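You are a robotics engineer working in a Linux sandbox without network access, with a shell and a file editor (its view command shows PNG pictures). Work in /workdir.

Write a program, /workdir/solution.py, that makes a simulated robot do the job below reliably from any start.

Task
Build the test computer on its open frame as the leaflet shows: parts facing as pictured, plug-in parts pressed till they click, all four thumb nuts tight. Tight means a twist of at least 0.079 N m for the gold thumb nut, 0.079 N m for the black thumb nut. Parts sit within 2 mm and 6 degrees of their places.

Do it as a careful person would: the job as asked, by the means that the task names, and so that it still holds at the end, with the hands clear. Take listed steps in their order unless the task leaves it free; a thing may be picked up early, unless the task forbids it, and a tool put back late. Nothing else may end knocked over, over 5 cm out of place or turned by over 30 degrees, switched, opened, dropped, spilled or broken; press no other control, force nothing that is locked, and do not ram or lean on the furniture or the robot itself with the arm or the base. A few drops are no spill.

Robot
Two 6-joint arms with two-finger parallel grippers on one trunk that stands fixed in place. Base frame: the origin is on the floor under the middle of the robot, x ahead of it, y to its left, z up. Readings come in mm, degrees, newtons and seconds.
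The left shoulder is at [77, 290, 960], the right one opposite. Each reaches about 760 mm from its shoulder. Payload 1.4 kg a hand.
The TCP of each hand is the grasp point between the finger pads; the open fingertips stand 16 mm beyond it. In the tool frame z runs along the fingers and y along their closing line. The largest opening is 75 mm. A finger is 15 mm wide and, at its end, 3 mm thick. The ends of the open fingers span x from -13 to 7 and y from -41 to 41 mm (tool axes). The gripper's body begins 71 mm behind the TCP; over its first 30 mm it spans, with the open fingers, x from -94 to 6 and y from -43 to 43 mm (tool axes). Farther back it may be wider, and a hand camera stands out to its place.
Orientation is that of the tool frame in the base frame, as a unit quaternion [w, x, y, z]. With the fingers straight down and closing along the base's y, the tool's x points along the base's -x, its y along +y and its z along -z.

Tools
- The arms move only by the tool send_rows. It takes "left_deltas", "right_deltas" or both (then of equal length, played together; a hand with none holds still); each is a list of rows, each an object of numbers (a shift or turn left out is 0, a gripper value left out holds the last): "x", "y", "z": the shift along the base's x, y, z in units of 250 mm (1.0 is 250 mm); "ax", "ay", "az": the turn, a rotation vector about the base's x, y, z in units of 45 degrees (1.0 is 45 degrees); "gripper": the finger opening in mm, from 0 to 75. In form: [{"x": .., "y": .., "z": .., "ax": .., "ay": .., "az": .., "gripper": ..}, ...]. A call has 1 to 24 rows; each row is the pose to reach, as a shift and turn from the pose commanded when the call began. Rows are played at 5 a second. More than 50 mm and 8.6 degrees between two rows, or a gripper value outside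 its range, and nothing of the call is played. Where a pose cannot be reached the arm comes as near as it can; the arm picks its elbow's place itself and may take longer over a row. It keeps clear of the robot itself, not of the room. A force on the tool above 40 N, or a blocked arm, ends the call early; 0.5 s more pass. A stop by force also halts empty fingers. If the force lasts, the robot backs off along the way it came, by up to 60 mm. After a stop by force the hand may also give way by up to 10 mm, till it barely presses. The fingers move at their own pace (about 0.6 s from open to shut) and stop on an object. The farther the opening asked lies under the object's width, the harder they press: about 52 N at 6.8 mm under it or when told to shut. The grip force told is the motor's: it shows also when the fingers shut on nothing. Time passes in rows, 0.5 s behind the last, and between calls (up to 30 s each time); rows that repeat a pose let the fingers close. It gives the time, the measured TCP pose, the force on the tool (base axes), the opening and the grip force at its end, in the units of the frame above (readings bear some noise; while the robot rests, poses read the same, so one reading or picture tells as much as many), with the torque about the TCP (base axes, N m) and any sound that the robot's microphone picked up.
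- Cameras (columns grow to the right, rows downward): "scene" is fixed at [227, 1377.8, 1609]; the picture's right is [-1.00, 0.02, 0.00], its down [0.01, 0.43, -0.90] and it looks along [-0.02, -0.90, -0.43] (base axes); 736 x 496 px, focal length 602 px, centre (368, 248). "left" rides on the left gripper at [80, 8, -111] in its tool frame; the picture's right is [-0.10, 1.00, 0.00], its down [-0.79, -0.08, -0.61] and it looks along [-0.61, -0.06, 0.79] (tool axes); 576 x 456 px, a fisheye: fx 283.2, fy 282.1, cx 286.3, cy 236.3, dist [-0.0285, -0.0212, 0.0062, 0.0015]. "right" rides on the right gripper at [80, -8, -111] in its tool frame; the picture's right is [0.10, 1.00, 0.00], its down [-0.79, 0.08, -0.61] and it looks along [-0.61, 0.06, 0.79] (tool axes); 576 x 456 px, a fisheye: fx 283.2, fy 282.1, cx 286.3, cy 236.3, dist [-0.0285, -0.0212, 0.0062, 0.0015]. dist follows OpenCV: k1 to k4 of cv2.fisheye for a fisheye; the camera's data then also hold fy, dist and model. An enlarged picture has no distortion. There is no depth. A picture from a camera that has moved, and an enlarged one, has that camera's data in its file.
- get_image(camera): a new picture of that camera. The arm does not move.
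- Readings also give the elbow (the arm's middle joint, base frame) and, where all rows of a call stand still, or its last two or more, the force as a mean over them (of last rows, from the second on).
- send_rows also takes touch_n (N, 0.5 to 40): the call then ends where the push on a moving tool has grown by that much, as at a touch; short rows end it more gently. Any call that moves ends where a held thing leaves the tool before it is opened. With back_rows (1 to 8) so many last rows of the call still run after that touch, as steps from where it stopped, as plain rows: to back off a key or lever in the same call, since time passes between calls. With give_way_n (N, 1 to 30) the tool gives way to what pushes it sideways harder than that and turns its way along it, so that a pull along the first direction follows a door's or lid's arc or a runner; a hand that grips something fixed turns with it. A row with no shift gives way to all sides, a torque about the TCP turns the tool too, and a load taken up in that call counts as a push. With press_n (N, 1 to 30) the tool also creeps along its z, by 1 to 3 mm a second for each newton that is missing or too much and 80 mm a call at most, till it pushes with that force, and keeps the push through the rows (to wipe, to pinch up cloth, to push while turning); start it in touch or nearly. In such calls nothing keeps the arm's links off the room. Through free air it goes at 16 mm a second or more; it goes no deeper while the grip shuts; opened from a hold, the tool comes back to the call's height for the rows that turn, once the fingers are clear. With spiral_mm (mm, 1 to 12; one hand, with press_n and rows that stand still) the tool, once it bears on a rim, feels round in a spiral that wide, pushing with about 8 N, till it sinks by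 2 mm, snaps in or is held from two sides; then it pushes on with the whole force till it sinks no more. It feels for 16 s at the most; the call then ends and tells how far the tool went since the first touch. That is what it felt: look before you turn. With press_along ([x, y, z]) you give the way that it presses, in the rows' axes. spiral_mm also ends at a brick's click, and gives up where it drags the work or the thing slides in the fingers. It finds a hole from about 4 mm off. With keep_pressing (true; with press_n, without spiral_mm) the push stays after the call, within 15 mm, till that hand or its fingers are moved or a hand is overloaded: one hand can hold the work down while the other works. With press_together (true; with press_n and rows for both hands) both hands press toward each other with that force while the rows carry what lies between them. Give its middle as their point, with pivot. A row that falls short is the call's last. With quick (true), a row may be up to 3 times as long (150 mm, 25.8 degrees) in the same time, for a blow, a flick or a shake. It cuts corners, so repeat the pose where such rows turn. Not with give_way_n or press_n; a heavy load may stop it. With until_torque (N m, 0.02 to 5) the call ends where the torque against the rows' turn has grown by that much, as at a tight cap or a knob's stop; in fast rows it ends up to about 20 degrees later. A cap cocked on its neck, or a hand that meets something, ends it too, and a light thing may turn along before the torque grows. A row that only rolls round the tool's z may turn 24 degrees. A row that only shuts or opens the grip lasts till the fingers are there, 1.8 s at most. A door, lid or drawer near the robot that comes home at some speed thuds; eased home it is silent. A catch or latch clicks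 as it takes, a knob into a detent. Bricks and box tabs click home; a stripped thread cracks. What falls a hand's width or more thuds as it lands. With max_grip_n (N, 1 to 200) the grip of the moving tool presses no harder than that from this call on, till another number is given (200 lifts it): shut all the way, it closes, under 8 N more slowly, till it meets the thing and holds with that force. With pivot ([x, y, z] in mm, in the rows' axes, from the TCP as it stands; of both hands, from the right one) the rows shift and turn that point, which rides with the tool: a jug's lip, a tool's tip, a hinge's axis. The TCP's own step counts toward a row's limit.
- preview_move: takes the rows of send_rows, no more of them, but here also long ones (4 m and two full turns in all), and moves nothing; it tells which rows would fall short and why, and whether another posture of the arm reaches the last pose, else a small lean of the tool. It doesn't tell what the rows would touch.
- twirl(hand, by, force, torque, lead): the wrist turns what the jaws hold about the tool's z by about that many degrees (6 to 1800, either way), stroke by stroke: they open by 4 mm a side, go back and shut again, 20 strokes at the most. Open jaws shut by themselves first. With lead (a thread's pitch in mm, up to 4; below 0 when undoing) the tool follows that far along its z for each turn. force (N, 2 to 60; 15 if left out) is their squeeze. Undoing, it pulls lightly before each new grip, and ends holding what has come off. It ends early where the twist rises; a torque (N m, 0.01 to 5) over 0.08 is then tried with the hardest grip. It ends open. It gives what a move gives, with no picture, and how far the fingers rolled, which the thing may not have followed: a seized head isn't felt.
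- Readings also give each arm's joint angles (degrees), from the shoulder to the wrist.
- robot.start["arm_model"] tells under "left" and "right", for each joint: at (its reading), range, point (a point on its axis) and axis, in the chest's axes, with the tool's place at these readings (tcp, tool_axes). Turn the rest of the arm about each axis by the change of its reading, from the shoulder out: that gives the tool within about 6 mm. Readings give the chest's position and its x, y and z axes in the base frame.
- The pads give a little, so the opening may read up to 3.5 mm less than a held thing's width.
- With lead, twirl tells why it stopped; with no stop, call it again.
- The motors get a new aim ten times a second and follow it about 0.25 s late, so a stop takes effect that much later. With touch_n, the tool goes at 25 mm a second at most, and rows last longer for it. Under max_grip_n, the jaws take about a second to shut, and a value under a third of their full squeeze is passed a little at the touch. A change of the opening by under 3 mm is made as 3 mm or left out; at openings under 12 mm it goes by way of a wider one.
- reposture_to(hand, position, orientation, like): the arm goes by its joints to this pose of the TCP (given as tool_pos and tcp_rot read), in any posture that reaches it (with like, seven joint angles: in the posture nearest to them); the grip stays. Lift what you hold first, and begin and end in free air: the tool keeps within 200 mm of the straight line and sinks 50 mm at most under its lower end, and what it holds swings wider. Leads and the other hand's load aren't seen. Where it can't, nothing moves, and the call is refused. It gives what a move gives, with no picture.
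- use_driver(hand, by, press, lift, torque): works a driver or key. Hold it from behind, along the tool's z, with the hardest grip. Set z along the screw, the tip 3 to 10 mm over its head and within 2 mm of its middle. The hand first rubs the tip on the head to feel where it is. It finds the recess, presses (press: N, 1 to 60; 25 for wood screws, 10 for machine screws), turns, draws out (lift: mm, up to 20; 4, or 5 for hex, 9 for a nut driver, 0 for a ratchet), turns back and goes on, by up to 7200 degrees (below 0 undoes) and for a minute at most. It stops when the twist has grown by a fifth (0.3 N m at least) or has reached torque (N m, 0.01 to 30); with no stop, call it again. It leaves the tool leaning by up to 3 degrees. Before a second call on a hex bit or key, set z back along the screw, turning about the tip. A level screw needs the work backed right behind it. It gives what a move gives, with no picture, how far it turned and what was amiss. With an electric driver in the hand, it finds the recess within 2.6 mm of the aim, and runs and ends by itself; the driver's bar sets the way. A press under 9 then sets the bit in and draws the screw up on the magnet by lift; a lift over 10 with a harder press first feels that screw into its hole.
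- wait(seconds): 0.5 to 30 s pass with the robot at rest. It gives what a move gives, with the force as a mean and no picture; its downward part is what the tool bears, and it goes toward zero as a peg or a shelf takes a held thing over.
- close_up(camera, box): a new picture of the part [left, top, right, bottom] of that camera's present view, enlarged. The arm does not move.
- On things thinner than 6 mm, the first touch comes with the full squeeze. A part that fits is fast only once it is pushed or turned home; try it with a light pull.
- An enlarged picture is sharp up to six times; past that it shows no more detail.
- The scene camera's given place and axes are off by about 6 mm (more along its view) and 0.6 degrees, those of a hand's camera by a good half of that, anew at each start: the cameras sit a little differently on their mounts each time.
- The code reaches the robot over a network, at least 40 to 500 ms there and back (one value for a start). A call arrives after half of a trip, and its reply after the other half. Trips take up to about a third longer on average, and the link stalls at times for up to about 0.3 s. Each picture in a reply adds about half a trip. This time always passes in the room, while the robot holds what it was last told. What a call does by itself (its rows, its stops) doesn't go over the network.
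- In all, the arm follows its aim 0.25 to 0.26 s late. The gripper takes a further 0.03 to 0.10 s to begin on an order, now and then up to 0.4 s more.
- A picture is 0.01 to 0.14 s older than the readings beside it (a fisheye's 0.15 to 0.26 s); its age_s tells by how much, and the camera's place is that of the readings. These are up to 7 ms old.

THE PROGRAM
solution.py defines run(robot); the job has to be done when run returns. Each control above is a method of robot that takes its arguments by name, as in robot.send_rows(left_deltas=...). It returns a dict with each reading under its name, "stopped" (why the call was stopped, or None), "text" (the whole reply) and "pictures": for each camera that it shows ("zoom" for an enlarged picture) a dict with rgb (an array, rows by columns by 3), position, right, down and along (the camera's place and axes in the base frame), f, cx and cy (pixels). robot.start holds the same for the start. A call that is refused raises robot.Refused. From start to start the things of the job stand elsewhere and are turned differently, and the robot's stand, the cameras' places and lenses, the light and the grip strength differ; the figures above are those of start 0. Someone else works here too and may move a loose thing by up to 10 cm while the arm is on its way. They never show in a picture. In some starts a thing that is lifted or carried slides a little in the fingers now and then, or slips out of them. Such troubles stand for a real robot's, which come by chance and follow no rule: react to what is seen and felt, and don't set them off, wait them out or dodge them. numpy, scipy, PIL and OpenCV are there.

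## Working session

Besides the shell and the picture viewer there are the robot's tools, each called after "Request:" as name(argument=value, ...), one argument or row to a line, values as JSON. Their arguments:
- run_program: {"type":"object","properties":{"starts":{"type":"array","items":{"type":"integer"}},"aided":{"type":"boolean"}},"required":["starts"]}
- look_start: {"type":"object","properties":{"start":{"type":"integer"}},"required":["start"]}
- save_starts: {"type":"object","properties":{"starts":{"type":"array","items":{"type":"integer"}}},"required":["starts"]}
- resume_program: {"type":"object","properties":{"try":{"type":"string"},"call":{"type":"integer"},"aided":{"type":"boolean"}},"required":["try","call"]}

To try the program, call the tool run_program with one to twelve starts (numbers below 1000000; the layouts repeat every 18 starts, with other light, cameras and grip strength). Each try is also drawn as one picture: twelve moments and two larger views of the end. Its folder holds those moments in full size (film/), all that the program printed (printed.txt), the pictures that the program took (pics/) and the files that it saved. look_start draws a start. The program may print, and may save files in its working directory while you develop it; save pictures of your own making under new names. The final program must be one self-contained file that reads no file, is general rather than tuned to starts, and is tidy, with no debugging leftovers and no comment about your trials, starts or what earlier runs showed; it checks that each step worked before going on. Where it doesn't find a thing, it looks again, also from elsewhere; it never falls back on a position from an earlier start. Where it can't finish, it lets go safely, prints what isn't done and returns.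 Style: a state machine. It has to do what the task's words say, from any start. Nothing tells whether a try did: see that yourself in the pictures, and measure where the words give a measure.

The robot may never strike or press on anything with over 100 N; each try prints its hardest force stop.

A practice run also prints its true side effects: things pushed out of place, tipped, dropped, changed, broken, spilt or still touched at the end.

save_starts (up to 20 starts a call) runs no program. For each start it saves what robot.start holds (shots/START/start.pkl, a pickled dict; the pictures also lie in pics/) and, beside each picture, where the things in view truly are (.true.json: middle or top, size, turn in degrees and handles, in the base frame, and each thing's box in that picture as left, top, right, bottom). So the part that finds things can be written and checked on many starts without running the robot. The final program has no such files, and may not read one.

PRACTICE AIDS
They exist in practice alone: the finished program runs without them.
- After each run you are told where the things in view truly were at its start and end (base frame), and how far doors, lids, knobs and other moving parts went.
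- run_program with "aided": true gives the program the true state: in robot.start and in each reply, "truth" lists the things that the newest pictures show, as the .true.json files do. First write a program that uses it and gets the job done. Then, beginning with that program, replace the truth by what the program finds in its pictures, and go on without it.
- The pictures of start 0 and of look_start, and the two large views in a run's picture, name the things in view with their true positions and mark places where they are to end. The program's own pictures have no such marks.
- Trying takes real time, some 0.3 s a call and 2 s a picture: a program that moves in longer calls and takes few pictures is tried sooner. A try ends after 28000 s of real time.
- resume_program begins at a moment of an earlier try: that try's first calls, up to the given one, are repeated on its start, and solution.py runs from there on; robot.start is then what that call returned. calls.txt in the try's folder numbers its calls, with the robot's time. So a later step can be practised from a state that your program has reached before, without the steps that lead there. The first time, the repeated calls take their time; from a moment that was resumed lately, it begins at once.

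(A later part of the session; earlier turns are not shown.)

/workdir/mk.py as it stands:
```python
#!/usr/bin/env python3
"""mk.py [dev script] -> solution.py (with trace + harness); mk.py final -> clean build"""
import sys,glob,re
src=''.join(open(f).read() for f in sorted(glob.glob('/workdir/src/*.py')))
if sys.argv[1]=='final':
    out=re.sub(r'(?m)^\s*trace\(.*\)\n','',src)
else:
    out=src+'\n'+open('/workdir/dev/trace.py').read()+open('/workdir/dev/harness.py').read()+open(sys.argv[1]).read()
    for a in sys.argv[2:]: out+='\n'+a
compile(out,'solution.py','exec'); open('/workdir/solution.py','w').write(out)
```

```bash
cd /workdir && ./mk.py final && md5sum solution.py && cat src/d_parts.py && wc -l src/*.py
```

```text
90a1f624988938c950d7f5f9f6475ad1  solution.py


# --------------------------------------------------------------------- kinds

class Pinch:
    """Two opposite faces for the fingers: their middle, the direction across them, their measures and a cost."""

    def __init__(self, middle, across, width, length, height, bites=(7.0, 13.0, 22.0), up=UP, cost=0.0):
        self.middle, self.across, self.width, self.cost = np.array(middle, float), np.array(across, float), width, cost
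        self.face = np.array([np.cross(up, across), up], float)
        self.size, self.bites = np.array([length, height], float), bites


class Mark:
    """A telling colour of a shape, where it is and about how much of it shows."""

    def __init__(self, shape, colour):
        marked = [solid for solid in shape.solids if np.abs(solid.colour - colour).max() < 25]
        areas = np.array([ConvexHull(solid.corners).area for solid in marked])
        self.colour, self.patch = colour, min(areas.sum() / 4, 1.5 * shape.radius ** 2)
        self.at = marked[areas.argmax()].corners.mean(0) if areas.max() > 0.4 * areas.sum() else shape.middle


class Kind:
    """A sort of thing: its shape, telling colours, weight in newtons, how often it repeats round z and where to press it."""

    def __init__(self, shape, colours, weight, pinches=(), repeats=1, centre=None, rests=None, crown=(0, 0), bored=False):
        self.shape, self.weight, self.pinches, self.repeats, self.bored = shape, weight, pinches, repeats, bored
        self.marks = [Mark(shape, colour) for colour in np.reshape(colours, (-1, 3)).astype(float)]
        self.centre = shape.middle if centre is None else np.array(centre, float)
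        self.rests = rests or self.find_rests()
        above = np.array([(*crown, 150.0)]) + [(x, y, 0) for x in (-3, 0, 3) for y in (-3, 0, 3)]
        self.crown = np.array([*crown, 150 - min(150, *(shape.cast(point, -UP[None])[0][0] for point in above))])

    def skin(self):
        """Points on its outside, for checking that it is carried clear."""
        hull = ConvexHull(self.shape.corners)
        sides = self.shape.corners[np.vstack([hull.simplices[:, :2], hull.simplices[:, 1:], hull.simplices[:, ::2]])]
        points = np.vstack([self.shape.corners[hull.vertices], points_along(sides, 6.0)[0]])
        return points[spaced(points, range(len(points)), 9.0, 400)]

    def stands(self):
        """The poses in which it may be left: firm ones and, for a small thing, leaning ones with the firm one that each falls into."""
        turns, small = [pose(axes=rz(angle)) for angle in range(0, 360, 360 // min(self.repeats, 4))], self.shape.radius < 20
        firm = [rest @ each for rest in self.rests for each in ([pose()] if abs(rest[2, 2]) > 0.99 else turns) if small or rest[2, 2] > -0.9]
        hinges = [(0, rz(angle)[:, 0]) for angle in range(0, 360, 90) if small]
        hinges += [(k, np.cross(UP, frame[:3, 2])) for k, frame in enumerate(firm) if small and abs(frame[2, 2]) < 0.1]
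        leaning = [pose(axes=turn(21.0 * hinge)) @ firm[k] for k, hinge in hinges]
        return firm, [raised(frame, -apply(frame, self.shape.corners)[:, 2].min()) for frame in leaning], [k for k, _ in hinges]

    def find_rests(self):
        """The poses in which it lies firmly on a level top, upright ones first."""
        hull = ConvexHull(self.shape.corners)
        rests, seen = [], []
        for plane in sorted(hull.equations, key=lambda plane: plane[2]):
            down = plane[:3]
            key = np.r_[down[2], math.hypot(*down[:2]) * np.exp(1j * self.repeats * math.atan2(down[1], down[0]))]
            if any(np.abs(key - other).max() < 0.1 for other in seen):
                continue
            hinge = np.cross(down, -UP) if abs(down[2]) < 0.9999 else np.array([1.0, 0.0, 0.0])
            rest = pose(axes=turn(unit(hinge) * math.degrees(math.acos(np.clip(-down[2], -1, 1)))))
            centre, corners = apply(rest, self.centre), apply(rest, self.shape.corners)
            floor = corners[:, 2].min()
            foot = cv2.convexHull(corners[corners[:, 2] < floor + 0.1, :2].astype(np.float32))
            if cv2.pointPolygonTest(foot, tuple(centre[:2]), True) > 0.09 * (centre[2] - floor):
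                seen.append(key)
                rests.append(shifted(rest, (-centre[0], -centre[1], -floor)))
        return rests


ALONG_X, ALONG_Y = (1, 0, 0), (0, 1, 0)


def square_pinches(width, zs):
    return [Pinch((0, 0, sum(zs) / 2), across, width, width, zs[1] - zs[0]) for across in (ALONG_X, ALONG_Y)]


def nut_kind(shape, colour):
    pinches = [Pinch((0, 0, 6.8), rz(angle)[:, 0], 13.5, 13.5, 13.5, (7.0, 10.0)) for angle in range(0, 180, 15)]
    return Kind(shape, colour, 0.1, pinches, 16, bored=True)


def catalogue():
    spacers = [Pinch((x, y, PLATE_TOP + 5), rz(angle)[:, 0], 8.5, 9, 10, (7.5,)) for x, y in STUDS for angle in (0, 60, 120)]
    board = [Pinch((-53.5, 0, 3.5), ry(-lean)[:, 0], 27.3, 50, 7, (6.0 - 0.28 * lean,), ry(-lean)[:, 2], 5.0 * lean) for lean in (0, 3, 5)]
    cooler = [Pinch((0, 0, 70.6), ALONG_X, 35.8, 79.8, 70.3), *square_pinches(37, (0, 13)),
              *(Pinch((0, y, 70.6), UP, 70.3, 50, 35.8, (5.7,), ALONG_X, 2.0) for y in (-6, 0, 6)),
              *(Pinch((x, side * 41.8, 39), ALONG_Y, 3, 26, 14, (10.0, 12.0)) for x in (-28, -30, -32) for side in (1, -1))]
    card = [Pinch((-11, 7.5, 41), ALONG_Y, 16.7, 109, 50), Pinch((-11, 8.3, 41.1), UP, 49.8, 50, 15, (11.0,), ALONG_Y),
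            Pinch((0, 0, 34), UP, 68, 50, 3.4, (6.2,), ALONG_Y)]
    processor = [*(Pinch((0, 0, 2.3), across, 40, 26, 4.7, (4.0,)) for across in (ALONG_X, ALONG_Y)),
                 Pinch((0, 0, 2.35), UP, 4.7, 37, 37, (11.0,), ALONG_X)]
    contact_frame = [Pinch((0, 0, 3.5), ALONG_X, 54, 50, 7, (6.0, 8.0)),
                     *(Pinch((side * 18, 0, 3.5), ALONG_Y, 54, 18, 7, (6.0, 8.0), cost=2.0) for side in (1, -1)),
                     *(Pinch((0, side * 45, 3.5), ALONG_X, 18, 12, 7, (6.0, 8.0)) for side in (1, -1)),
                     *(Pinch((side * 23, 0, 3.5), UP, 7, 50, 8, (9.0,), ALONG_X) for side in (1, -1))]
    return {
        "frame": Kind(frame_model(), PLATE, 24.0, spacers),
        "mainboard": Kind(board_model(), GREEN, 3.4, board, centre=(15, 0, 5)),
        "gold nut": nut_kind(nut_model(GOLD, GOLD), GOLD),
        "black nut": nut_kind(nut_model((27, 29, 30), (46, 48, 48)), BLACK),
        "processor": Kind(processor_model(), (SILVER, GREEN, SCARLET), 0.3, processor),
        "contact frame": Kind(contact_frame_model(), RED, 0.3, contact_frame, 2),
        "heat sink": Kind(heat_sink_model(), (34, 57, 96), 0.1, square_pinches(20, (0, 17.9)), 4, (0, 0, 7)),
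        "power module": Kind(power_model(), ((175, 148, 50), GREY), 0.3, [Pinch((-8, 0.2, 24), ALONG_Y, 8.1, 30, 25),
                                                                          Pinch((0, 0, 5.5), ALONG_X, 50, 8, 11, (6.5,))]),
        "memory": Kind(memory_model(), (94, 72, 140), 0.3, [Pinch((0, 0, 20), ALONG_X, 7, 129, 24),
                                                            Pinch((0, 0, 16.4), UP, 32.8, 50, 6.8, (5.8,), ALONG_X)]),
        "cooler": Kind(cooler_model(), (COPPER, BLACK), 2.5, cooler, centre=(-3, 0, 52)),
        "fan": Kind(fan_model(), (46, 48, 48), 0.8, [Pinch((0, 0, 0), ALONG_X, 25, 80, 80)],
                    rests=[*(pose((0, 0, 40), rx(roll)) for roll in (0, 90, -90, 180)), *(pose((0, 0, 12.5), ry(tilt)) for tilt in (90, -90))]),
        "button": Kind(button_model(), BLACK, 0.1, square_pinches(16, (0.8, 17.1)), 4),
        "drive": Kind(drive_model(), (70, 126, 130), 0.6, [Pinch((0, 0, 50), ALONG_Y, 7, 70, 100),
                                                           Pinch((0, 0, 40), ALONG_X, 70, 7, 50, (6.0,))]),
        "card": Kind(card_model(), ((128, 60, 62), BLACK), 1.5, card, crown=(0, 9.5)),
    }
   155 src/a_geom.py
    85 src/b_kin.py
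   557 src/c_vision.py
   218 src/d_models.py
   118 src/d_parts.py
   182 src/e_world.py
   268 src/f_arm.py
   477 src/g_sight.py
   554 src/h_plan.py
   262 src/h_slide.py
   796 src/i_skills.py
   306 src/j_job.py
  3978 total
```

```bash
cd /workdir && cat src/i_skills.py | head -520
```

```text
# ---------------------------------------------------------------------- goals

class Seat:
    """Where a part belongs. rim: how far above it the part meets its socket. early: how far above it to let go.
    lee: how far toward the near side to come down, so as to pass a tall neighbour."""

    good_enough = 10.0

    def __init__(self, computer, name, local, rim, way="laid", early=0.0, lee=0.0):
        self.computer, self.name, self.local, self.rim, self.early, self.lee = computer, name, local, rim, early, lee
        self.screwed, self.plugged = way == "screwed", way == "plugged"
        self.forces = () if early else (6, 12, 18, 23, 27) if self.plugged else (5,)
        self.snug, self.fast, self.presses, self.hardest, self.turned, self.slant = 0, False, 0, 0.0, 0.0, 0.0

    def poses(self, kind):
        count = 24 if kind.repeats > 4 else kind.repeats
        return np.array([self.computer.pose @ self.local @ pose(axes=rz(360 * k / count)) for k in range(count)])

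    def align(self, thing):
        """Of the poses that count as seated, settles on the one that is most like a part's."""
        self.local = inverse(self.computer.pose) @ min(self.poses(thing.kind), key=lambda place: gap(place, thing.pose)[1])

    def holds(self, across, low, high):
        """Whether a part has its foot in the socket and is not wedged, going by its sideways error and its least and greatest height."""
        return (across < 3.0 or across < 6.5 and low < self.rim - 2.5) and high < min(self.rim + 1.0, low + 7.0)

    def options(self, planner, thing, grasps):
        """The poses that count as seated, with the cost and finger room for each arm and grasp."""
        places = self.poses(thing.kind)
        released = np.array([raised(place, 3.5 if self.screwed else self.early) for place in places])
        relief = planner.scene.relief(thing, extra=[(thing.shape, released[0])])
        costs, rooms = planner.standing_costs(grasps, released, relief, 3.0, 2.0)
        if len(places) == 2:
            costs[1] += 4.0
        if self.screwed:
            turning = np.maximum.accumulate([np.roll(costs, steps, axis=0) for steps in range(7)])
            costs = np.minimum(turning[6], turning[3] + 8.0)
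        for place, side, index in np.argwhere(np.isfinite(costs) & (len(self.forces) > 1)):
            arm, frame = planner.arms[side], grasps.frames[index]
            strength = arm.strength(arm.calibration.roughly(places[place] @ frame), inverse(frame)[:3, 3])
            costs[place, side, index] += max(max(self.forces) - strength, 0.0) * (0.05 * min(self.rim, 10.0) + self.presses)
        return places, costs, rooms


class Aside:
    """Any free place on the bench outside a banned region."""

    good_enough = 40.0

    def __init__(self, banned):
        self.banned = banned

    def options(self, planner, thing, grasps):
        relief = planner.scene.relief(thing)
        places = planner.bench_places(thing.kind, relief, thing.kind.stands[0], self.banned)
        costs, rooms = planner.taking_costs(grasps, places, relief, relief)
        return places, costs + 6.0 * (places[:, 2, 2] < 0.9)[:, None, None], rooms


def seats(computer):
    """The leaflet's steps in their order."""
    def on_board(x, y, z):
        return pose(np.add(BOARD_ON_FRAME, (x, y, z)))

    x, y = CPU_AT
    steps = [("mainboard", on_board(0, 0, 0), 9.3),
             *(("gold nut", on_board(-HOLE_SPREAD, side * HOLE_SPREAD, 0), 7.7, "screwed", 8.5) for side in (1, -1)),
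             ("processor", on_board(x, y, 3.3), 2.5),
             ("contact frame", on_board(x, y, 5.9), 13.7),
             ("heat sink", on_board(-13, 53, 1), 3.8, "plugged"),
             *(("black nut", on_board(x, y + side * STUD_SPREAD, 12.9), 6.7, "screwed", 6.5) for side in (1, -1)),
             ("power module", on_board(-4, -76, 1), 9.9, "plugged"),
             *(("memory", on_board(slot, 0, 1), 5.9, "plugged") for slot in (-44, -63)),
             ("cooler", on_board(x, y, 7.6), 5.3, "plugged"),
             ("fan", on_board(x + CRADLE_AT[0], y, 7.6 + CRADLE_AT[2] + 40), 18.0, "plugged", 10.0, 16.0),
             ("button", pose((-62, -99, PLATE_TOP)), 5.2, "plugged"),
             ("drive", pose((35, -101, PLATE_TOP + 1)), 21.0, "plugged"),
             ("card", on_board(16, 76, 1), 9.3, "plugged")]
    return [Seat(computer, *step) for step in steps]


# --------------------------------------------------------------------- skills

THREAD = 2050.0
OUTLOOKS = (((400, 430, 1000), 10, 5), ((400, 150, 1000), -20, 5), ((500, 130, 990), -25, 20), ((520, 380, 990), -15, 20))
NOOKS = (((370, 300, 950), 0, -12), ((600, 220, 935), -10, 30), ((370, 150, 945), -45, -8), ((570, 70, 935), -30, 30),
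         ((400, 400, 945), 45, 0), ((600, 400, 935), 10, 30))


class Skills:
    """What the hands can do, each with a check that it worked."""

    def __init__(self, scene):
        self.scene, self.planner, self.arms = scene, Planner(scene), scene.arms

    # ---- moving and looking

    def other(self, arm):
        return self.arms[arm is self.arms[0]]

    def travel(self, arm, q):
        arm.watching = False
        if self.scene.bench.local is None or not arm.oriented:
            arm.follow([q])
        else:
            arm.follow(self.planner.way(arm, q), 40.0 if arm.load is None else 30.0 if arm.load.shape.radius > 20 else 16.0)

    def go(self, arm, tool):
        self.travel(arm, within_range(arm.calibration.exact(tool)))

    def park(self, arm):
        if np.abs(arm.goal - arm.resting).max() > 1.0:
            self.travel(arm, arm.resting)

    def make_way(self, arm):
        """Sends the other arm out of the way."""
        self.park(self.other(arm))

    def look_from(self, arm, outlook, first=False):
        (x, y, z), yaw, pitch = outlook
        mirror = arm.chain.mirror
        self.make_way(arm)
        if self.scene.bench.local is not None:
            ground = self.scene.relief().maps[-1].take(Relief.cells(np.array([x, y * mirror])))
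            z = max(z, ground + 45.0 + 2.0 * (0 if arm.load is None else arm.load.shape.radius))
        self.travel(arm, within_range(arm.chain.joints(pose((x, y * mirror, z), hand_axes(yaw * mirror, pitch)))))
        if arm.load is None and arm.opening < 70:
            arm.grip(75)
        if not arm.oriented:
            self.scene.calibrate(arm)
        if first or not arm.oriented:
            self.scene.orient(arm)
        if arm.oriented:
            self.scene.scan(arm)

    def look_over(self, thing, swing):
        """Scans the surroundings of a thing, or of the place where it was lost, with the nearer hand."""
        point = thing.last[:3, 3] if thing.local is None else thing.middle
        arm = min(self.arms, key=lambda arm: norm((point - arm.chain.base)[:2]))
        way = (point - arm.chain.base) * (1, 1, 0)
        x, y, _ = arm.chain.base + unit(way) * np.clip(norm(way), 330, 500)
        yaw, pitch = math.degrees(math.atan2(way[1], way[0])) + swing, np.interp(norm(way), (420, 600), (5, 22))
        self.look_from(arm, ((max(x, 330), y * arm.chain.mirror, BENCH_TOP + 195), yaw * arm.chain.mirror, pitch))
        if thing.local is None:
            self.scene.look_back(arm, thing)

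    def examine(self, fan, swing):
        """Looks the standing fan in the face."""
        for arm in sorted(self.arms, key=lambda arm: norm((fan.middle - arm.chain.base)[:2])):
            self.make_way(arm)
            path = self.planner.vantage(arm, fan, fan.middle, rz(swing) @ fan.pose[:3, 0])
            if path is not None:
                arm.grip(75)
                arm.follow(path)
                view = self.scene.zoom(arm, apply(fan.pose, fan.shape.corners), 20.0)
                if not self.scene.measure(arm, view, fan, SETTLED, NUDGED, 0.38):
                    return fan.forget()
                return self.scene.turn_fan(view, fan)

    def get_clear(self, arm):
        """Brings a hand up out of whatever it was at, and finds out whether it still holds its load."""
        if arm.load is not None:
            arm.grip(0)
            if not arm.holds(arm.load.width):
                self.lose(arm)
        if arm.load is None and 3 < arm.opening < 70:
            arm.grip(arm.opening + 5)
        inward = unit((arm.chain.base - arm.tool[:3, 3]) * (1, 1, 0))
        for way in (UP, -arm.tool[:3, 2], unit(UP + inward)) if arm.tool[2, 3] < BENCH_TOP + 210 else ():
            with contextlib.suppress(Trouble):
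                return arm.slide(shifted(arm.tool, 45.0 * way), 8.0)

    def lay_down(self, arm):
        """Leaves a held thing on a free place, if it can be, as it lies best."""
        move = self.planner.plan(arm.load, Aside(None))
        if move is None or move.action == "hand_over":
            self.shed(arm)
        else:
            self.put_down(move)

    def shed(self, arm):
        """Lays down a load that may hang any way from the fingers, along an arc that folds it back."""
        radius, base, relief = arm.load.shape.radius, arm.chain.base, self.scene.relief()
        spots = [spot for share in (1.3, 0.8, 0.3) for spot in self.planner.free_spots(relief, share * radius)
                 if 300 < norm((spot - base)[:2]) < 460]
        if not spots:
            raise Trouble(f"there is no room to lay the {arm.load.name} down")
        way, length = unit((spots[0] - base) * (1, 1, 0)), min(2.0 * radius - 10.0, 120.0)
        start = pose(spots[0] + (TIP + 3.0) * UP - 0.5 * length * way, hand_axes(math.degrees(math.atan2(way[1], way[0])), 0))
        self.make_way(arm)
        self.withdraw(arm, max(BENCH_TOP + 150.0 + length - arm.tool[2, 3], 0.0))
        self.go(arm, raised(start, 140.0 + length))
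        for height in np.linspace(length, 0, math.ceil(length / 10) + 1):
            aim = shifted(start, height * UP + math.sqrt(length ** 2 - height ** 2) * way)
            arm.slide(aim)
            if arm.tool[2, 3] > aim[2, 3] + 16.0:
                break
        self.ease(arm)
        arm.grip(arm.load.width + 25.0)
        self.lose(arm)
        self.withdraw(arm, 60.0)

    # ---- taking and leaving

    def pick(self, move, thing):
        if self.take(move, thing):
            move.arm.slide(raised(move.arm.tool, 35.0), 8.0)
            self.check_hold(move.arm)

    def take(self, move, thing):
        """Takes hold of a thing, unless it turns out to lie otherwise than planned. Gives whether it did."""
        arm, scene = move.arm, self.scene
        self.make_way(arm)
        arm.grip(move.opening)
        self.go(arm, thing.pose @ move.grasp @ backed(STAND_OFF))
        if not self.find_again(arm, thing):
            return False
        grasp = one_grasp(thing.kind, move.grasp, move.width)
        costs, rooms = self.planner.standing_costs(grasp, scene.grounded(thing)[None], scene.relief(thing), steep=0.0)
        if not np.isfinite(costs[0, self.arms.index(arm), 0]):
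            return False
        if abs(move.width + 2 * Relief.GAPS[rooms[0, 0]] - move.opening) > 1:
            arm.grip(move.width + 2 * Relief.GAPS[rooms[0, 0]])
        self.close_on(arm, thing, move.grasp, move.width)
        return True

    def headroom(self, thing, grasp):
        """How far to raise a grasp so that the fingers are over the thing."""
        tips = apply(thing.pose @ grasp, (0, 0, TIP))
        return max(apply(thing.pose, thing.shape.corners)[:, 2].max() - tips[2] + 18.0, 35.0)

    def close_on(self, arm, thing, grasp, width):
        """Brings the open fingers round a thing and takes it."""
        before, near = (thing.pose @ grasp @ backed(distance) for distance in (32.0, 12.0))
        arm.follow(arm.line(arm.tool, before) + arm.line(before, near), 12.0)
        self.pinch(arm, thing, grasp, width, -10.0 * near[:3, 2])
        held = inverse(thing.pose) @ arm.tool
        square = turn(np.degrees(np.cross(held[:3, 1], grasp[:3, 1]))) if thing.kind.repeats <= 4 else np.eye(3)
        held = pose(held[:3, 3] + grasp[:3, 1] * ((grasp[:3, 3] - held[:3, 3]) @ grasp[:3, 1]), square @ held[:3, :3])
        thing.put(inverse(held), variances((1.1, 0.4, 1.0, 1.0, 1.5, 1.0)), arm)
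        arm.load, thing.width = thing, width

    def pinch(self, arm, thing, grasp, width, back):
        depth, blocked = min(1.0, 0.06 * np.ptp(thing.shape.corners, axis=0).min() + 0.3), 0
        for attempt in range(7):
            arm.approach(thing.pose @ grasp, back)
            if attempt == 0 and not (self.scene.look_at(arm, thing, STILL, SLIPPED if thing.hand else NUDGED) or self.hidden(arm, thing)):
                raise Trouble(f"the {thing.name} is not between the fingers")
            miss = (inverse(thing.pose @ grasp) @ arm.tool)[:3, 3]
            trace("close_on miss", miss)
            if np.all(np.abs(miss) < np.array([1.5, 1.5, depth]) * (1 + 0.15 * attempt)):
                break
            if miss[2] < -4.5:
                blocked += 1
                if blocked == 3:
                    raise Trouble(f"the fingers do not get round the {thing.name}")
                above = grasp @ backed(4.0 - miss[2])
                self.settle(arm, lambda: thing.pose @ above, back)
                self.scene.look_at(arm, thing, UNSURE if thing.hand else SETTLED)
        arm.grip(0)
        trace("gripped", arm.opening, width)
        if not arm.holds(width) or arm.opening > width + 2.5:
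            arm.grip(width + 12)
            raise Trouble(f"the fingers shut to {arm.opening:.0f} mm on the {thing.name}")

    def check_hold(self, arm):
        thing = arm.load
        if not arm.holds(thing.width):
            raise Trouble(f"the {thing.name} slipped out of the fingers")

    def lose(self, arm):
        self.scene.distrust(arm.load.middle)
        arm.load.forget()
        arm.load = None

    def let_go(self, arm, opening, spread=(1.0, 1.0, 1.0, 1.5, 1.5, 2.0)):
        thing, place = arm.load, arm.load.pose
        arm.grip(opening)
        thing.put(place, variances(spread))
        arm.load = None

    def put_down(self, move):
        arm, thing = move.arm, move.arm.load
        self.make_way(arm)
        self.go(arm, raised(move.place, 22.0) @ inverse(thing.local))
        self.check_hold(arm)
        self.scene.look_at(arm, thing, SLIDING, SLIPPED)
        arm.approach(raised(move.place, 4.0) @ inverse(thing.local), 10.0 * UP)
        arm.slide(raised(move.place, -2.5) @ inverse(thing.local), 2.5)
        self.ease(arm)
        self.let_go(arm, move.opening)
        thing.local = settled(thing.kind, thing.local, apply(move.place, thing.shape.corners)[:, 2].min())
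        arm.slide(raised(arm.tool @ backed(STAND_OFF), 3.0), 8.0)

    def hand_over(self, move, thing):
        giver, taker, scene = thing.hand, move.arm, self.scene
        self.make_way(giver)
        self.go(giver, move.place @ inverse(thing.local))
        self.check_hold(giver)
        scene.look_at(giver, thing, SLIDING, SLIPPED)
        taker.grip(move.opening)
        self.go(taker, thing.pose @ move.grasp @ backed(STAND_OFF))
        if not scene.look_at(taker, thing, UNSURE, SLIPPED):
            raise Trouble(f"the {taker.side} hand does not see the {thing.name} in the other one")
        width = thing.width
        self.close_on(taker, thing, move.grasp, move.width)
        giver.load = None
        taker.slide(taker.tool)
        giver.grip(width + 14)
        giver.slide(giver.tool @ backed(STAND_OFF), 10.0)
        self.park(giver)
        self.check_hold(taker)

    def draw(self, move):
        """Draws the frame along by one of its studs, taking some of its weight."""
        arm, scene, frame = move.arm, self.scene, self.scene.computer
        self.make_way(arm)
        self.go(arm, raised(frame.pose @ move.grasp, 35.0))
        if not scene.look_at(arm, frame, STANDING, NUDGED):
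            frame.forget()
            raise Trouble("the frame is not where it was")
        arm.grip(move.opening)
        arm.slide(raised(frame.pose @ move.grasp, 12.0))
        self.pinch(arm, frame, move.grasp, move.width, 10.0 * UP)
        start, tips = arm.tool, (0, 0, TIP - 4)
        with contextlib.suppress(Trouble):
            arm.haul(arm.line(start, shifted(start, move.shift)), 10.0 * unit(move.shift) + 8.0 * UP, tips)
        trace("drawn", move.shift, apply(arm.tool, tips) - apply(start, tips), gap(start, arm.tool), arm.force, arm.opening)
        arm.push(arm.tool, np.zeros(3), tips)
        shift = (apply(arm.tool, tips) - apply(start, tips)) * (1, 1, 0)
        stud = min(STUDS, key=lambda stud: norm(move.grasp[:2, 3] - stud))
        frame.put(towed(frame, apply(frame.pose, (*stud, 0)), shift)[-1], variances((6, 6, 0.2, 0.1, 0.1, 5)))
        arm.grip(move.opening)
        self.withdraw(arm, 60.0)
        arm.grip(75)
        if not scene.measure(arm, scene.picture(arm), frame):
            frame.forget()

    def drag(self, move, thing):
        """Slides a thing along under the fingertips."""
        arm, tips = move.arm, np.array([0.0, 0.0, TIP])
        self.make_way(arm)
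        arm.grip(move.opening)
        self.go(arm, raised(thing.pose @ move.grasp, 30.0))
        if not self.find_again(arm, thing):
            return
        self.settle(arm, lambda: raised(thing.pose @ move.grasp, 4.0), 10.0 * UP)
        arm.slide(raised(thing.pose @ move.grasp, -1.0), 2.5)
        force = min(4.0 if thing.shape.radius < 20 else 6.0, 0.47 * arm.strength(arm.posture.q, tips))
        arm.push(arm.tool, -force * UP, tips)
        start, end = arm.tool, move.place @ move.grasp
        end[2, 3] = start[2, 3]
        arm.haul(arm.line(start, end), force * (0.45 * unit(move.shift) - UP), tips)
        trace("dragged", move.shift, apply(arm.tool, tips) - apply(start, tips), arm.force)
        arm.push(arm.tool, np.zeros(3), tips)
        self.withdraw(arm, 45.0)
        thing.put(move.place, variances((8, 8, 1.0, 1.5, 1.5, 10)))
        if not self.scene.look_at(arm, thing, least=0.47):
            thing.forget()

    def shove(self, move, thing):
        """Pushes a thing along from the side with the shut fingertips."""
        arm, tips = move.arm, np.array([0.0, 0.0, TIP])
        self.make_way(arm)
        arm.grip(0)
        self.go(arm, raised(thing.pose @ move.grasp, self.headroom(thing, move.grasp)))
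        if not self.find_again(arm, thing):
            return
        start = thing.pose @ move.grasp
        self.settle(arm, lambda: raised(start, 12.0), 10.0 * UP)
        arm.slide(start, 4.0)
        arm.haul(arm.line(start, shifted(start, move.shift)), 1.2 * unit(move.shift), tips)
        trace("shoved", move.shift, apply(arm.tool, tips) - apply(start, tips), arm.force)
        arm.slide(shifted(arm.tool, -3.0 * unit(move.shift)), 3.0)
        self.withdraw(arm, self.headroom(thing, move.grasp) + 10.0)
        arm.grip(75)
        thing.put(move.place, variances((8, 8, 2.0, 3.0, 3.0, 10)))
        if not self.scene.look_at(arm, thing, least=0.5):
            thing.forget()

    def tip_up(self, move, thing):
        """Pushes the flat fan against a tray's edge and rolls it up on end over that edge."""
        arm, wall, tips = move.arm, move.place, np.array([0.0, 0.0, TIP])
        tools, forces = tipping_path(move.grasp)
        self.make_way(arm)
        arm.grip(move.opening)
        self.go(arm, raised(wall @ shifted(tools[0], (-22, 0, 0)), 40.0))
        if not self.find_again(arm, thing):
            return
        self.scene.turn_fan(self.scene.zoom(arm, apply(thing.pose, thing.shape.corners)), thing)
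        outermost = apply(inverse(wall) @ thing.pose, thing.shape.corners)[:, 0].min()
        arm.approach(wall @ shifted(tools[0], (outermost + 76.0, 0, 0)), 25.0 * UP)
        tools, forces = wall @ tools, forces @ wall[:3, :3].T
        arm.haul(arm.line(arm.tool, tools[0]), 0.5 * forces[0], tips)
        arm.push(tools[0], forces[0], tips)
        trace("against", (inverse(tools[0]) @ arm.tool)[:3, 3], arm.force)
        arm.haul([arm.calibration.exact(tool) for tool in tools], forces, tips)
        trace("tipped", (inverse(tools[-1]) @ arm.tool)[:3, 3], arm.force)
        arm.push(arm.tool, np.zeros(3), tips)
        self.withdraw(arm, 45.0)
        arm.grip(75)
        lying = max(SQUARE_TURNS, key=lambda axes: np.sum(axes * (inverse(wall) @ thing.pose)[:3, :3]))
        thing.put(wall @ pose((8.5, 0, 40), ry(90) @ lying), variances((3, 5, 2, 3, 5, 4), wall[:3, :3]))
        if not self.scene.look_at(arm, thing, least=0.47):
            thing.forget()

    def find_again(self, arm, thing):
        """Whether a thing on the bench still lies much as it did. One found twice in a place needs no clear picture."""
        before, wobbly = thing.pose, self.scene.is_loose(thing) and (thing.shape.radius > 25 or thing.last is not None)
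        steady = thing.last is not None and thing.shape.radius > 25 and np.all(gap(thing.last, before) < (10, 10))
        if not (self.scene.look_at(arm, thing, SETTLED, NUDGED + TOPPLED * wobbly, 0.38 * (not steady)) or steady or self.hidden(arm, thing)):
            thing.forget()
            return False
        return gap(before, thing.pose)[0] < 15 and not (thing.shape.radius < 20 and self.scene.reconsider(arm, thing))

    def hidden(self, arm, thing):
        arm.lens.eye = arm.eye
        return self.scene.exposure(arm.lens, thing) < 0.35

    def ease(self, arm):
        arm.push(arm.tool, -2.0 * UP, apply(arm.load.local, arm.load.shape.middle), 3)

    def withdraw(self, arm, height=40.0):
        arm.slide(raised(arm.tool, height), 8.0)

    # ---- fitting

    def place(self, seat):
        return self.scene.computer.pose @ seat.local

    def miss(self, thing, seat):
        """The largest sideways error at the lower corners of a part, and their least and greatest height."""
        feet = thing.shape.feet.mean(0, keepdims=True) if thing.kind.repeats > 4 else thing.shape.feet
        errors = apply(inverse(self.place(seat)) @ thing.pose, feet) - feet
        return errors[np.hypot(errors[:, 0], errors[:, 1]).argmax(), :2], np.array([errors[:, 2].min(), errors[:, 2].max()])

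    def sight_in(self, arm, thing, seat):
        """Measures a part and the computer in one picture, and again from the side if the other hand is watching."""
        scene, found, seen = self.scene, False, False
        for k, eye in enumerate([arm, self.other(arm)][:1 + self.other(arm).watching] + [arm]):
            if eye is arm and k and found and seen:
                break
            points = apply(thing.pose, thing.shape.corners)
            points = np.vstack([points[points[:, 2] < points[:, 2].min() + 70], self.place(seat)[:3, 3]])
            wide = eye is arm and (thing.shape.radius > 100 or k and not found)
            view = scene.picture(eye) if wide else scene.zoom(eye, points, 22.0 + 12.0 * (eye is arm and k > 0))
            found |= scene.measure(eye, view, scene.computer, STANDING, NUDGED)
            if thing.hand is None:
                seen |= scene.measure(eye, view, thing, STANDING, TOPPLED, 0.38 * seat.plugged)
            else:
                seen |= scene.measure(eye, view, thing, SLIDING if eye is arm else UNSURE, SLIPPED)
        if not found:
            scene.computer.forget()
            raise Trouble("the computer is not where it was")
        return seen

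    def call_witness(self, thing):
        """Has the idle hand come and watch a held part from the side."""
        arm = self.other(thing.hand)
        foot = apply(thing.pose, (*thing.shape.middle[:2], thing.shape.low[2] + 10.0))
        path = None if arm.watching else self.planner.vantage(arm, thing, foot, thing.hand.tool[:3, 1])
        trace("witness", path and path[-1])
        if path is not None:
            if arm.opening < 70:
                arm.grip(75)
            arm.follow(path)
            arm.watching = True

    def watch(self, arm, thing, seat):
        self.check_hold(arm)
        if not self.sight_in(arm, thing, seat):
            raise Trouble(f"the {thing.name} is not seen in the fingers")

    def hover(self, arm, thing, seat):
        """Brings a held part just over its socket."""
        for attempt in range(4):
            arm.approach(raised(self.place(seat), seat.rim + 2.8) @ inverse(thing.local), 10.0 * UP)
            if attempt == 0:
                self.watch(arm, thing, seat)
            across, heights = self.miss(thing, seat)
            trace("hover", across, heights.min(), heights.max(), arm.goal - arm.posture.q)
            if heights.min() > seat.rim + 14.0:
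                raise Trouble(f"the {thing.name} is caught on its way down")
            if norm(across) < 1.0 + 0.2 * attempt:
                return

    def lower(self, arm, thing, seat, height):
        """Aims a held part at a height over its place."""
        arm.slide(raised(self.place(seat), height) @ inverse(thing.local), 2.5)
        trace("lower", *self.miss(thing, seat), arm.force, arm.heard)

    def bear_down(self, arm, thing, force):
        """Presses a held part straight down where it stands."""
        arm.push(arm.tool, -force * UP, apply(thing.local, (0, 0, thing.shape.low[2])))
        trace("bear", force, thing.pose[:3, 3], arm.force, arm.heard)

    def inside(self, thing, seat):
        across, heights = self.miss(thing, seat)
        if seat.rim < 3.0:
            return norm(across) < 1.2 and heights.max() < seat.rim - 0.3
        return norm(across) < 2.2 and heights.max() < seat.rim - min(2.0, 0.35 * seat.rim)

    def carry_to(self, arm, thing, seat):
        """Brings a held part over its socket and looks at both. One that has landed on a neighbour is moved off it."""
        def over():
            return self.place(seat) @ pose((-seat.lee, 0, seat.rim + 16.0)) @ inverse(thing.local)

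        self.make_way(arm)
        self.go(arm, over())
        self.check_hold(arm)
        if thing.width < 18 and thing.shape.radius > 25:
            self.call_witness(thing)
        self.watch(arm, thing, seat)
        if self.miss(thing, seat)[1].min() > seat.rim + 32.0:
            self.withdraw(arm, 22.0)
            arm.slide(raised(over(), (arm.tool - over())[2, 3]), 4.0)
            arm.slide(over(), 6.0)
            self.watch(arm, thing, seat)
```

```bash
cd /workdir && sed -n 520,800p src/i_skills.py
```

```text
            self.watch(arm, thing, seat)

    def feel_in(self, arm, thing, seat, radius):
        """Lowers a held part into its socket, feeling round for it if it lands on the rim."""
        self.hover(arm, thing, seat)
        self.lower(arm, thing, seat, seat.rim - 3.0)
        if not self.inside(thing, seat):
            self.bear_down(arm, thing, 4.0)
        if not self.inside(thing, seat):
            foot = apply(thing.local, (0, 0, thing.shape.low[2]))
            arm.stir(raised(self.place(seat), seat.rim - 1.0) @ inverse(thing.local), radius, 4.0, foot)
            trace("stir", *self.miss(thing, seat), arm.force, arm.heard)

    def look_in_touch(self, arm, thing, seat):
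        self.call_witness(thing)
        arm.calibration.wander(20.0)
        self.watch(arm, thing, seat)
        arm.calibration.wander(20.0)
        trace("in touch", *self.miss(thing, seat))

    def insert(self, arm, thing, seat, radius):
        """One try at setting a held part into its socket and pressing it home. Gives whether it is in."""
        self.feel_in(arm, thing, seat, radius)
        if not self.inside(thing, seat) and not arm.clicked:
            self.look_in_touch(arm, thing, seat)
        across, heights = self.miss(thing, seat)
        if self.inside(thing, seat):
            self.lower(arm, thing, seat, seat.early - 1.5)
        elif not (seat.plugged and norm(across) < 1.3 and heights.max() < seat.rim - 0.5):
            return arm.clicked
        self.press_home(arm, thing, seat)
        if heights.max() > seat.rim - 2.5 and seat.plugged and not (arm.clicked or seat.early):
            self.look_in_touch(arm, thing, seat)
            return self.inside(thing, seat)
        return True

    def press_home(self, arm, thing, seat):
        """Presses a held part ever harder, until it clicks or the arm has no more to give. A second try ends in a thrust."""
        seat.hardest = arm.strength(arm.posture.q, thing.local[:3, 3])
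        with contextlib.suppress(Trouble):
            for force in np.unique(np.minimum(seat.forces, seat.hardest)):
                if not arm.clicked:
                    self.bear_down(arm, thing, force)
            if seat.presses and not arm.clicked:
                arm.thrust(arm.tool, -(max(seat.forces) + 5.0) * UP, apply(thing.local, (0, 0, thing.shape.low[2])))
                trace("thrust", *self.miss(thing, seat), arm.force, arm.heard)
            self.ease(arm)

    def fit(self, move, seat):
        """Sets a held part into its place, presses it till it clicks if it is to, and lets go of it."""
        arm, thing = move.arm, move.arm.load
        self.carry_to(arm, thing, seat)
        arm.clicked = False
        if not any(self.insert(arm, thing, seat, radius) for radius in (1.5, 2.0, 2.0, 2.5, 3.0)):
            raise Trouble(f"the {thing.name} does not go into its place")
        self.leave(move, seat)

    def refit(self, move, thing, seat):
        """Takes a new hold of a part that stands high in its socket, and presses it again."""
        if self.take(move, thing):
            move.arm.clicked = False
            self.lower(move.arm, thing, seat, -1.5)
            self.press_home(move.arm, thing, seat)
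            self.leave(move, seat)

    def leave(self, move, seat):
        arm, thing = move.arm, move.arm.load
        self.let_go(arm, move.opening)
        self.retire(arm, thing, seat, self.headroom(thing, inverse(thing.pose) @ arm.tool))

    def retire(self, arm, thing, seat, height):
        """Draws a hand back from a part, which is fast if it has clicked and not popped out again."""
        seat.fast = seat.plugged and arm.clicked
        self.expect(thing, seat)
        self.withdraw(arm, height)
        seat.fast &= arm.clicked

    def expect(self, thing, seat):
        """Takes a part that has been let go of to stand in its socket, where one with a narrow foot may lean."""
        height, feet = 0.3 * seat.rim * (seat.plugged and not seat.fast), thing.shape.feet
        leaning = np.clip(140.0 / np.ptp(feet, axis=0)[1::-1], 1.0, 1.0 if seat.fast else 4.0)
        about_foot = lever(shifted(self.place(seat), self.place(seat)[:3, :3] @ feet.mean(0)), apply(self.place(seat), thing.shape.middle))
        doubt = about_foot @ variances((0.4, 0.4, 1.0 + 0.5 * height, *leaning, 0.7)) @ about_foot.T
        thing.put_on(self.scene.computer, raised(seat.local, height), doubt)

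    def press(self, thing, seat):
        """Sets a part that stands in its socket upright under the fingertips, and presses it until it clicks."""
        arm, touch, opening, point = self.planner.prod(thing, self.place(seat), seat.presses)

        def leaning():
            return shifted(self.place(seat) @ touch, apply(thing.pose - self.place(seat), point))

        self.make_way(arm)
        self.go(arm, raised(leaning(), 25.0))
        self.sight_in(arm, thing, seat)
        across, heights = self.miss(thing, seat)
        if not seat.holds(norm(across), *heights):
            return arm
        arm.grip(opening)
        upright, tips, way = self.place(seat) @ touch, apply(inverse(touch), point), -unit(self.place(seat)[:3, :3] @ point)
        self.settle(arm, lambda: raised(leaning(), 3.0), 8.0 * UP)
        arm.clicked = False
        arm.slide(raised(leaning(), -1.0), 2.5)
        with contextlib.suppress(Trouble):
            arm.push(arm.tool, -5.0 * UP, tips)
            arm.haul(arm.line(arm.tool, raised(upright, (arm.tool - upright)[2, 3])), 5.0 * way, tips)
        with contextlib.suppress(Trouble):
            self.force_home(arm, thing, seat, upright, tips, way)
        arm.push(arm.tool, np.zeros(3), tips, 3)
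        self.retire(arm, thing, seat, 25.0)
        return arm

    def force_home(self, arm, thing, seat, upright, tips, way):
        """Pushes ever harder with the fingertips until there is a click. If the part leans away, the next try allows for that."""
        axes, narrow = self.place(seat)[:3, :3], np.ptp(thing.shape.feet, axis=0)[:2].argmin()
        across, along = axes[:, narrow], axes[:, 1 - narrow]
        way = way + seat.slant * across

        def drift():
            return (arm.tool - upright)[:3, 3] @ across

        def righted():
            roll = turn_of(arm.tool[:3, :3] @ upright[:3, :3].T) @ along
            return shifted(turned_about(arm.tool, arm.tool[:3, 3], turn(-roll * along)), -drift() * across)

        with contextlib.suppress(Trouble):
            for force in np.unique(np.minimum((14, 21, 27, 31, 35), arm.strength(arm.posture.q, tips, way))):
                arm.push(righted(), force * way, tips)
                trace("press", force, drift(), (arm.tool - upright)[:3, 3], turn_of(arm.tool @ inverse(upright)), arm.force, arm.heard)
                if arm.clicked or abs(drift()) > 5.0 + 0.12 * force + seat.presses:
                    seat.slant -= 0.05 * np.sign(drift())
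                    return
        if not arm.clicked:
            arm.thrust(righted(), min(44.0 + 6.0 * seat.presses, 58.0) * (way + (0, 0, 0.06, -0.06)[seat.presses % 4] * along), tips)

    def settle(self, arm, target, back):
        """Comes to a pose again and again until the hand is close to it."""
        for attempt in range(4):
            arm.approach(target(), back)
            if norm((arm.tool - target())[:2, 3]) < 1.2 + 0.3 * attempt:
                return

    # ---- thumb nuts

    def orbit(self, arm, tool, middle, relief, elbow=LEAST_BEND):
        """How far a hand can go round a vertical axis from a pose: clockwise (below zero) and the other way."""
        angles = np.arange(-240, 241, 10)
        tools = np.array([turned_about(tool, middle, rz(angle)) for angle in angles])
        q = arm.calibration.roughly(tools)
        free = (leeway(q) > 3) & np.isfinite(self.planner.reach_costs(arm, tools, relief)) & (q[:, 2] > elbow)
        free &= (relief.room(tools, np.full(len(tools), 15.0)) >= 0) & (np.abs(q[:, 5] - q[24, 5]) < np.abs(angles) + 60)
        return angles[(angles <= 0) & ~free].max(initial=-250) + 10, angles[(angles >= 0) & ~free].min(initial=250) - 10

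    def start_nut(self, arm, thing, seat):
        """Gets a held nut onto its stud and turns it until it holds against a light pull."""
        for radius in (1.5, 2.0, 2.0, 2.5, 3.0):
            self.feel_in(arm, thing, seat, radius)
            start, middle = arm.tool, thing.pose[:3, 3]
            angle = np.clip(self.orbit(arm, raised(start, 6.0), middle, self.scene.relief())[0], -120, -40)
            arm.spin(start, angle, 7.0, -4.0 * UP, middle)
            low = self.miss(thing, seat)[1].max()
            arm.push(arm.tool, 6.5 * UP, np.zeros(3))
            high = self.miss(thing, seat)[1].max()
            trace("start nut", angle, low, high, arm.force, arm.opening)
            self.check_hold(arm)
            if high < low + 4.5:
                return
            self.withdraw(arm, 12.0)
            arm.spin(arm.tool, -angle, 12.0)
        raise Trouble(f"the {thing.name} does not catch its thread")

    def strokes(self, arm, thing, seat):
        """The worth of the handiest stroke round a nut's place, the hand's pose at its end and its angle."""
        middle, relief, options = self.place(seat)[:3, 3], self.scene.relief(thing), []
        way = middle - arm.chain.base
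        for pitch, swing in itertools.product((0, 10, 20, 30, 40), (0, 45, -45)):
            axes = hand_axes(math.degrees(math.atan2(way[1], way[0])) + swing, pitch)
            tool = pose(middle + UP * (seat.early + 3.0 + 0.4 * (pitch > 0)) - axes @ (0.1 * pitch, 0.0, TIP - 3.0), axes)
            first, last = self.orbit(arm, tool, middle, relief, 38)
            options.append((last - first - 1.5 * pitch - 200 * (last - first < 40), turned_about(tool, middle, rz(first)), last - first))
        return max(options, key=lambda option: option[0])

    def fasten(self, move, seat):
        """Starts a held nut on its stud and lets go of it."""
        arm, thing = move.arm, move.arm.load
        self.carry_to(arm, thing, seat)
        seat.snug, seat.turned = 0, 0.0
        self.start_nut(arm, thing, seat)
        self.ease(arm)
        self.let_go(arm, 21.0)
        self.withdraw(arm, 18.0)

    def tighten(self, thing, seat):
        """Turns a started nut stroke by stroke down its whole thread, and on until the wrist has twice felt it tight."""
        def worth(option):
            return option[1] + 90 * (gap(option[0].tool, thing.pose)[0] < 60)

        thing.put_on(self.scene.computer, raised(seat.local, 3.0), variances((0.3, 0.3, 2.0, 0.5, 0.5, 1.0)))
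        arm, _, end, angle = max(((arm, *self.strokes(arm, thing, seat)) for arm in self.arms), key=worth)
        trace("strokes", arm.side, end[2, 2], angle)
        if angle < 30:
            raise Trouble(f"no hand can go round the {thing.name}")
        end = self.stand_round(arm, thing, seat, end)
        middle = self.place(seat)[:3, 3]
        for _ in range(math.ceil(3400 / angle)):
            stroke = min(angle, 70) if seat.snug else angle
            arm.spin(end, stroke, 22.0, middle=middle, opening=21.0)
            seat.turned, held = seat.turned + stroke, False
            with contextlib.suppress(Trouble):
                arm.spin(turned_about(end, middle, rz(stroke)), -stroke, 18.0, middle=middle, opening=0.0)
                held = arm.holds(thing.width)
            lag, torque = arm.chain.mirror * (arm.posture.q[5] - arm.aim[5]), -arm.moment @ arm.tool[:3, 2]
            trace("stroke", held, seat.turned, lag, torque, arm.opening, (arm.tool - end)[:3, 3], arm.heard)
            hard = not held or lag > 1.4
            seat.snug += seat.turned > THREAD and (hard or lag > 1.15 or lag > 0.8 and torque > 0.1)
            if seat.snug >= 2 and (hard or seat.turned > THREAD + 330):
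                seat.fast = True
                arm.grip(21.0)
                self.expect(thing, seat)
                self.withdraw(arm, 25.0)
                return arm
            if not held:
                arm.grip(21.0)
                raise Trouble(f"the fingers have slipped off the {thing.name}")
        raise Trouble(f"the {thing.name} does not get tight")

    def stand_round(self, arm, thing, seat, tool):
        """Brings the open fingers round a nut on its stud."""
        local = inverse(self.place(seat)) @ tool
        if gap(arm.tool, thing.pose)[0] < 60 and not seat.turned:
            arm.follow([arm.calibration.exact(raised(tool, 18.0))])
        else:
            self.make_way(arm)
            self.go(arm, raised(tool, 30.0))
            if not self.sight_in(arm, thing, seat):
                seat.snug = 0
                thing.forget()
                raise Trouble(f"the {thing.name} has left its stud")
        tool = self.place(seat) @ local
        if abs(arm.opening - 21.0) > 3:
            arm.grip(21.0)
        arm.approach(raised(tool, 9.0), 9.0 * UP)
        arm.slide(tool, 3.0)
        return tool

    def inspect(self, arm, thing, seat):
        """Looks at a part that has been let go of. Gives its sideways error and its least and greatest height over its place."""
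        arm.grip(75)
        if not self.sight_in(arm, thing, seat):
            return np.inf, np.inf, np.inf
        across, heights = self.miss(thing, seat)
        trace("inspect", across, heights.min(), heights.max())
        return norm(across), *heights

    def join(self, thing, seat):
        """Makes a fitted part one with the computer."""
        self.scene.fitted[seat] = thing
        self.scene.things.remove(thing)
        thing.local = None
        self.reshape()

    def reshape(self):
        scene = self.scene
        parts = [(thing.shape, seat.local) for seat, thing in scene.fitted.items()]
        scene.computer.shape = joined([(scene.kinds["frame"].shape, pose()), *parts])
        scene.computer.kind = Kind(scene.computer.shape, GREEN, 0.0, rests=[pose()])

    def press_again(self, seat):
        """Presses a part that has been fitted once more."""
        thing, seat.fast = self.scene.fitted.pop(seat), False
        self.scene.things.append(thing)
        self.reshape()
        self.expect(thing, seat)
        try:
            self.press(thing, seat)
        finally:
            self.join(thing, seat)
```

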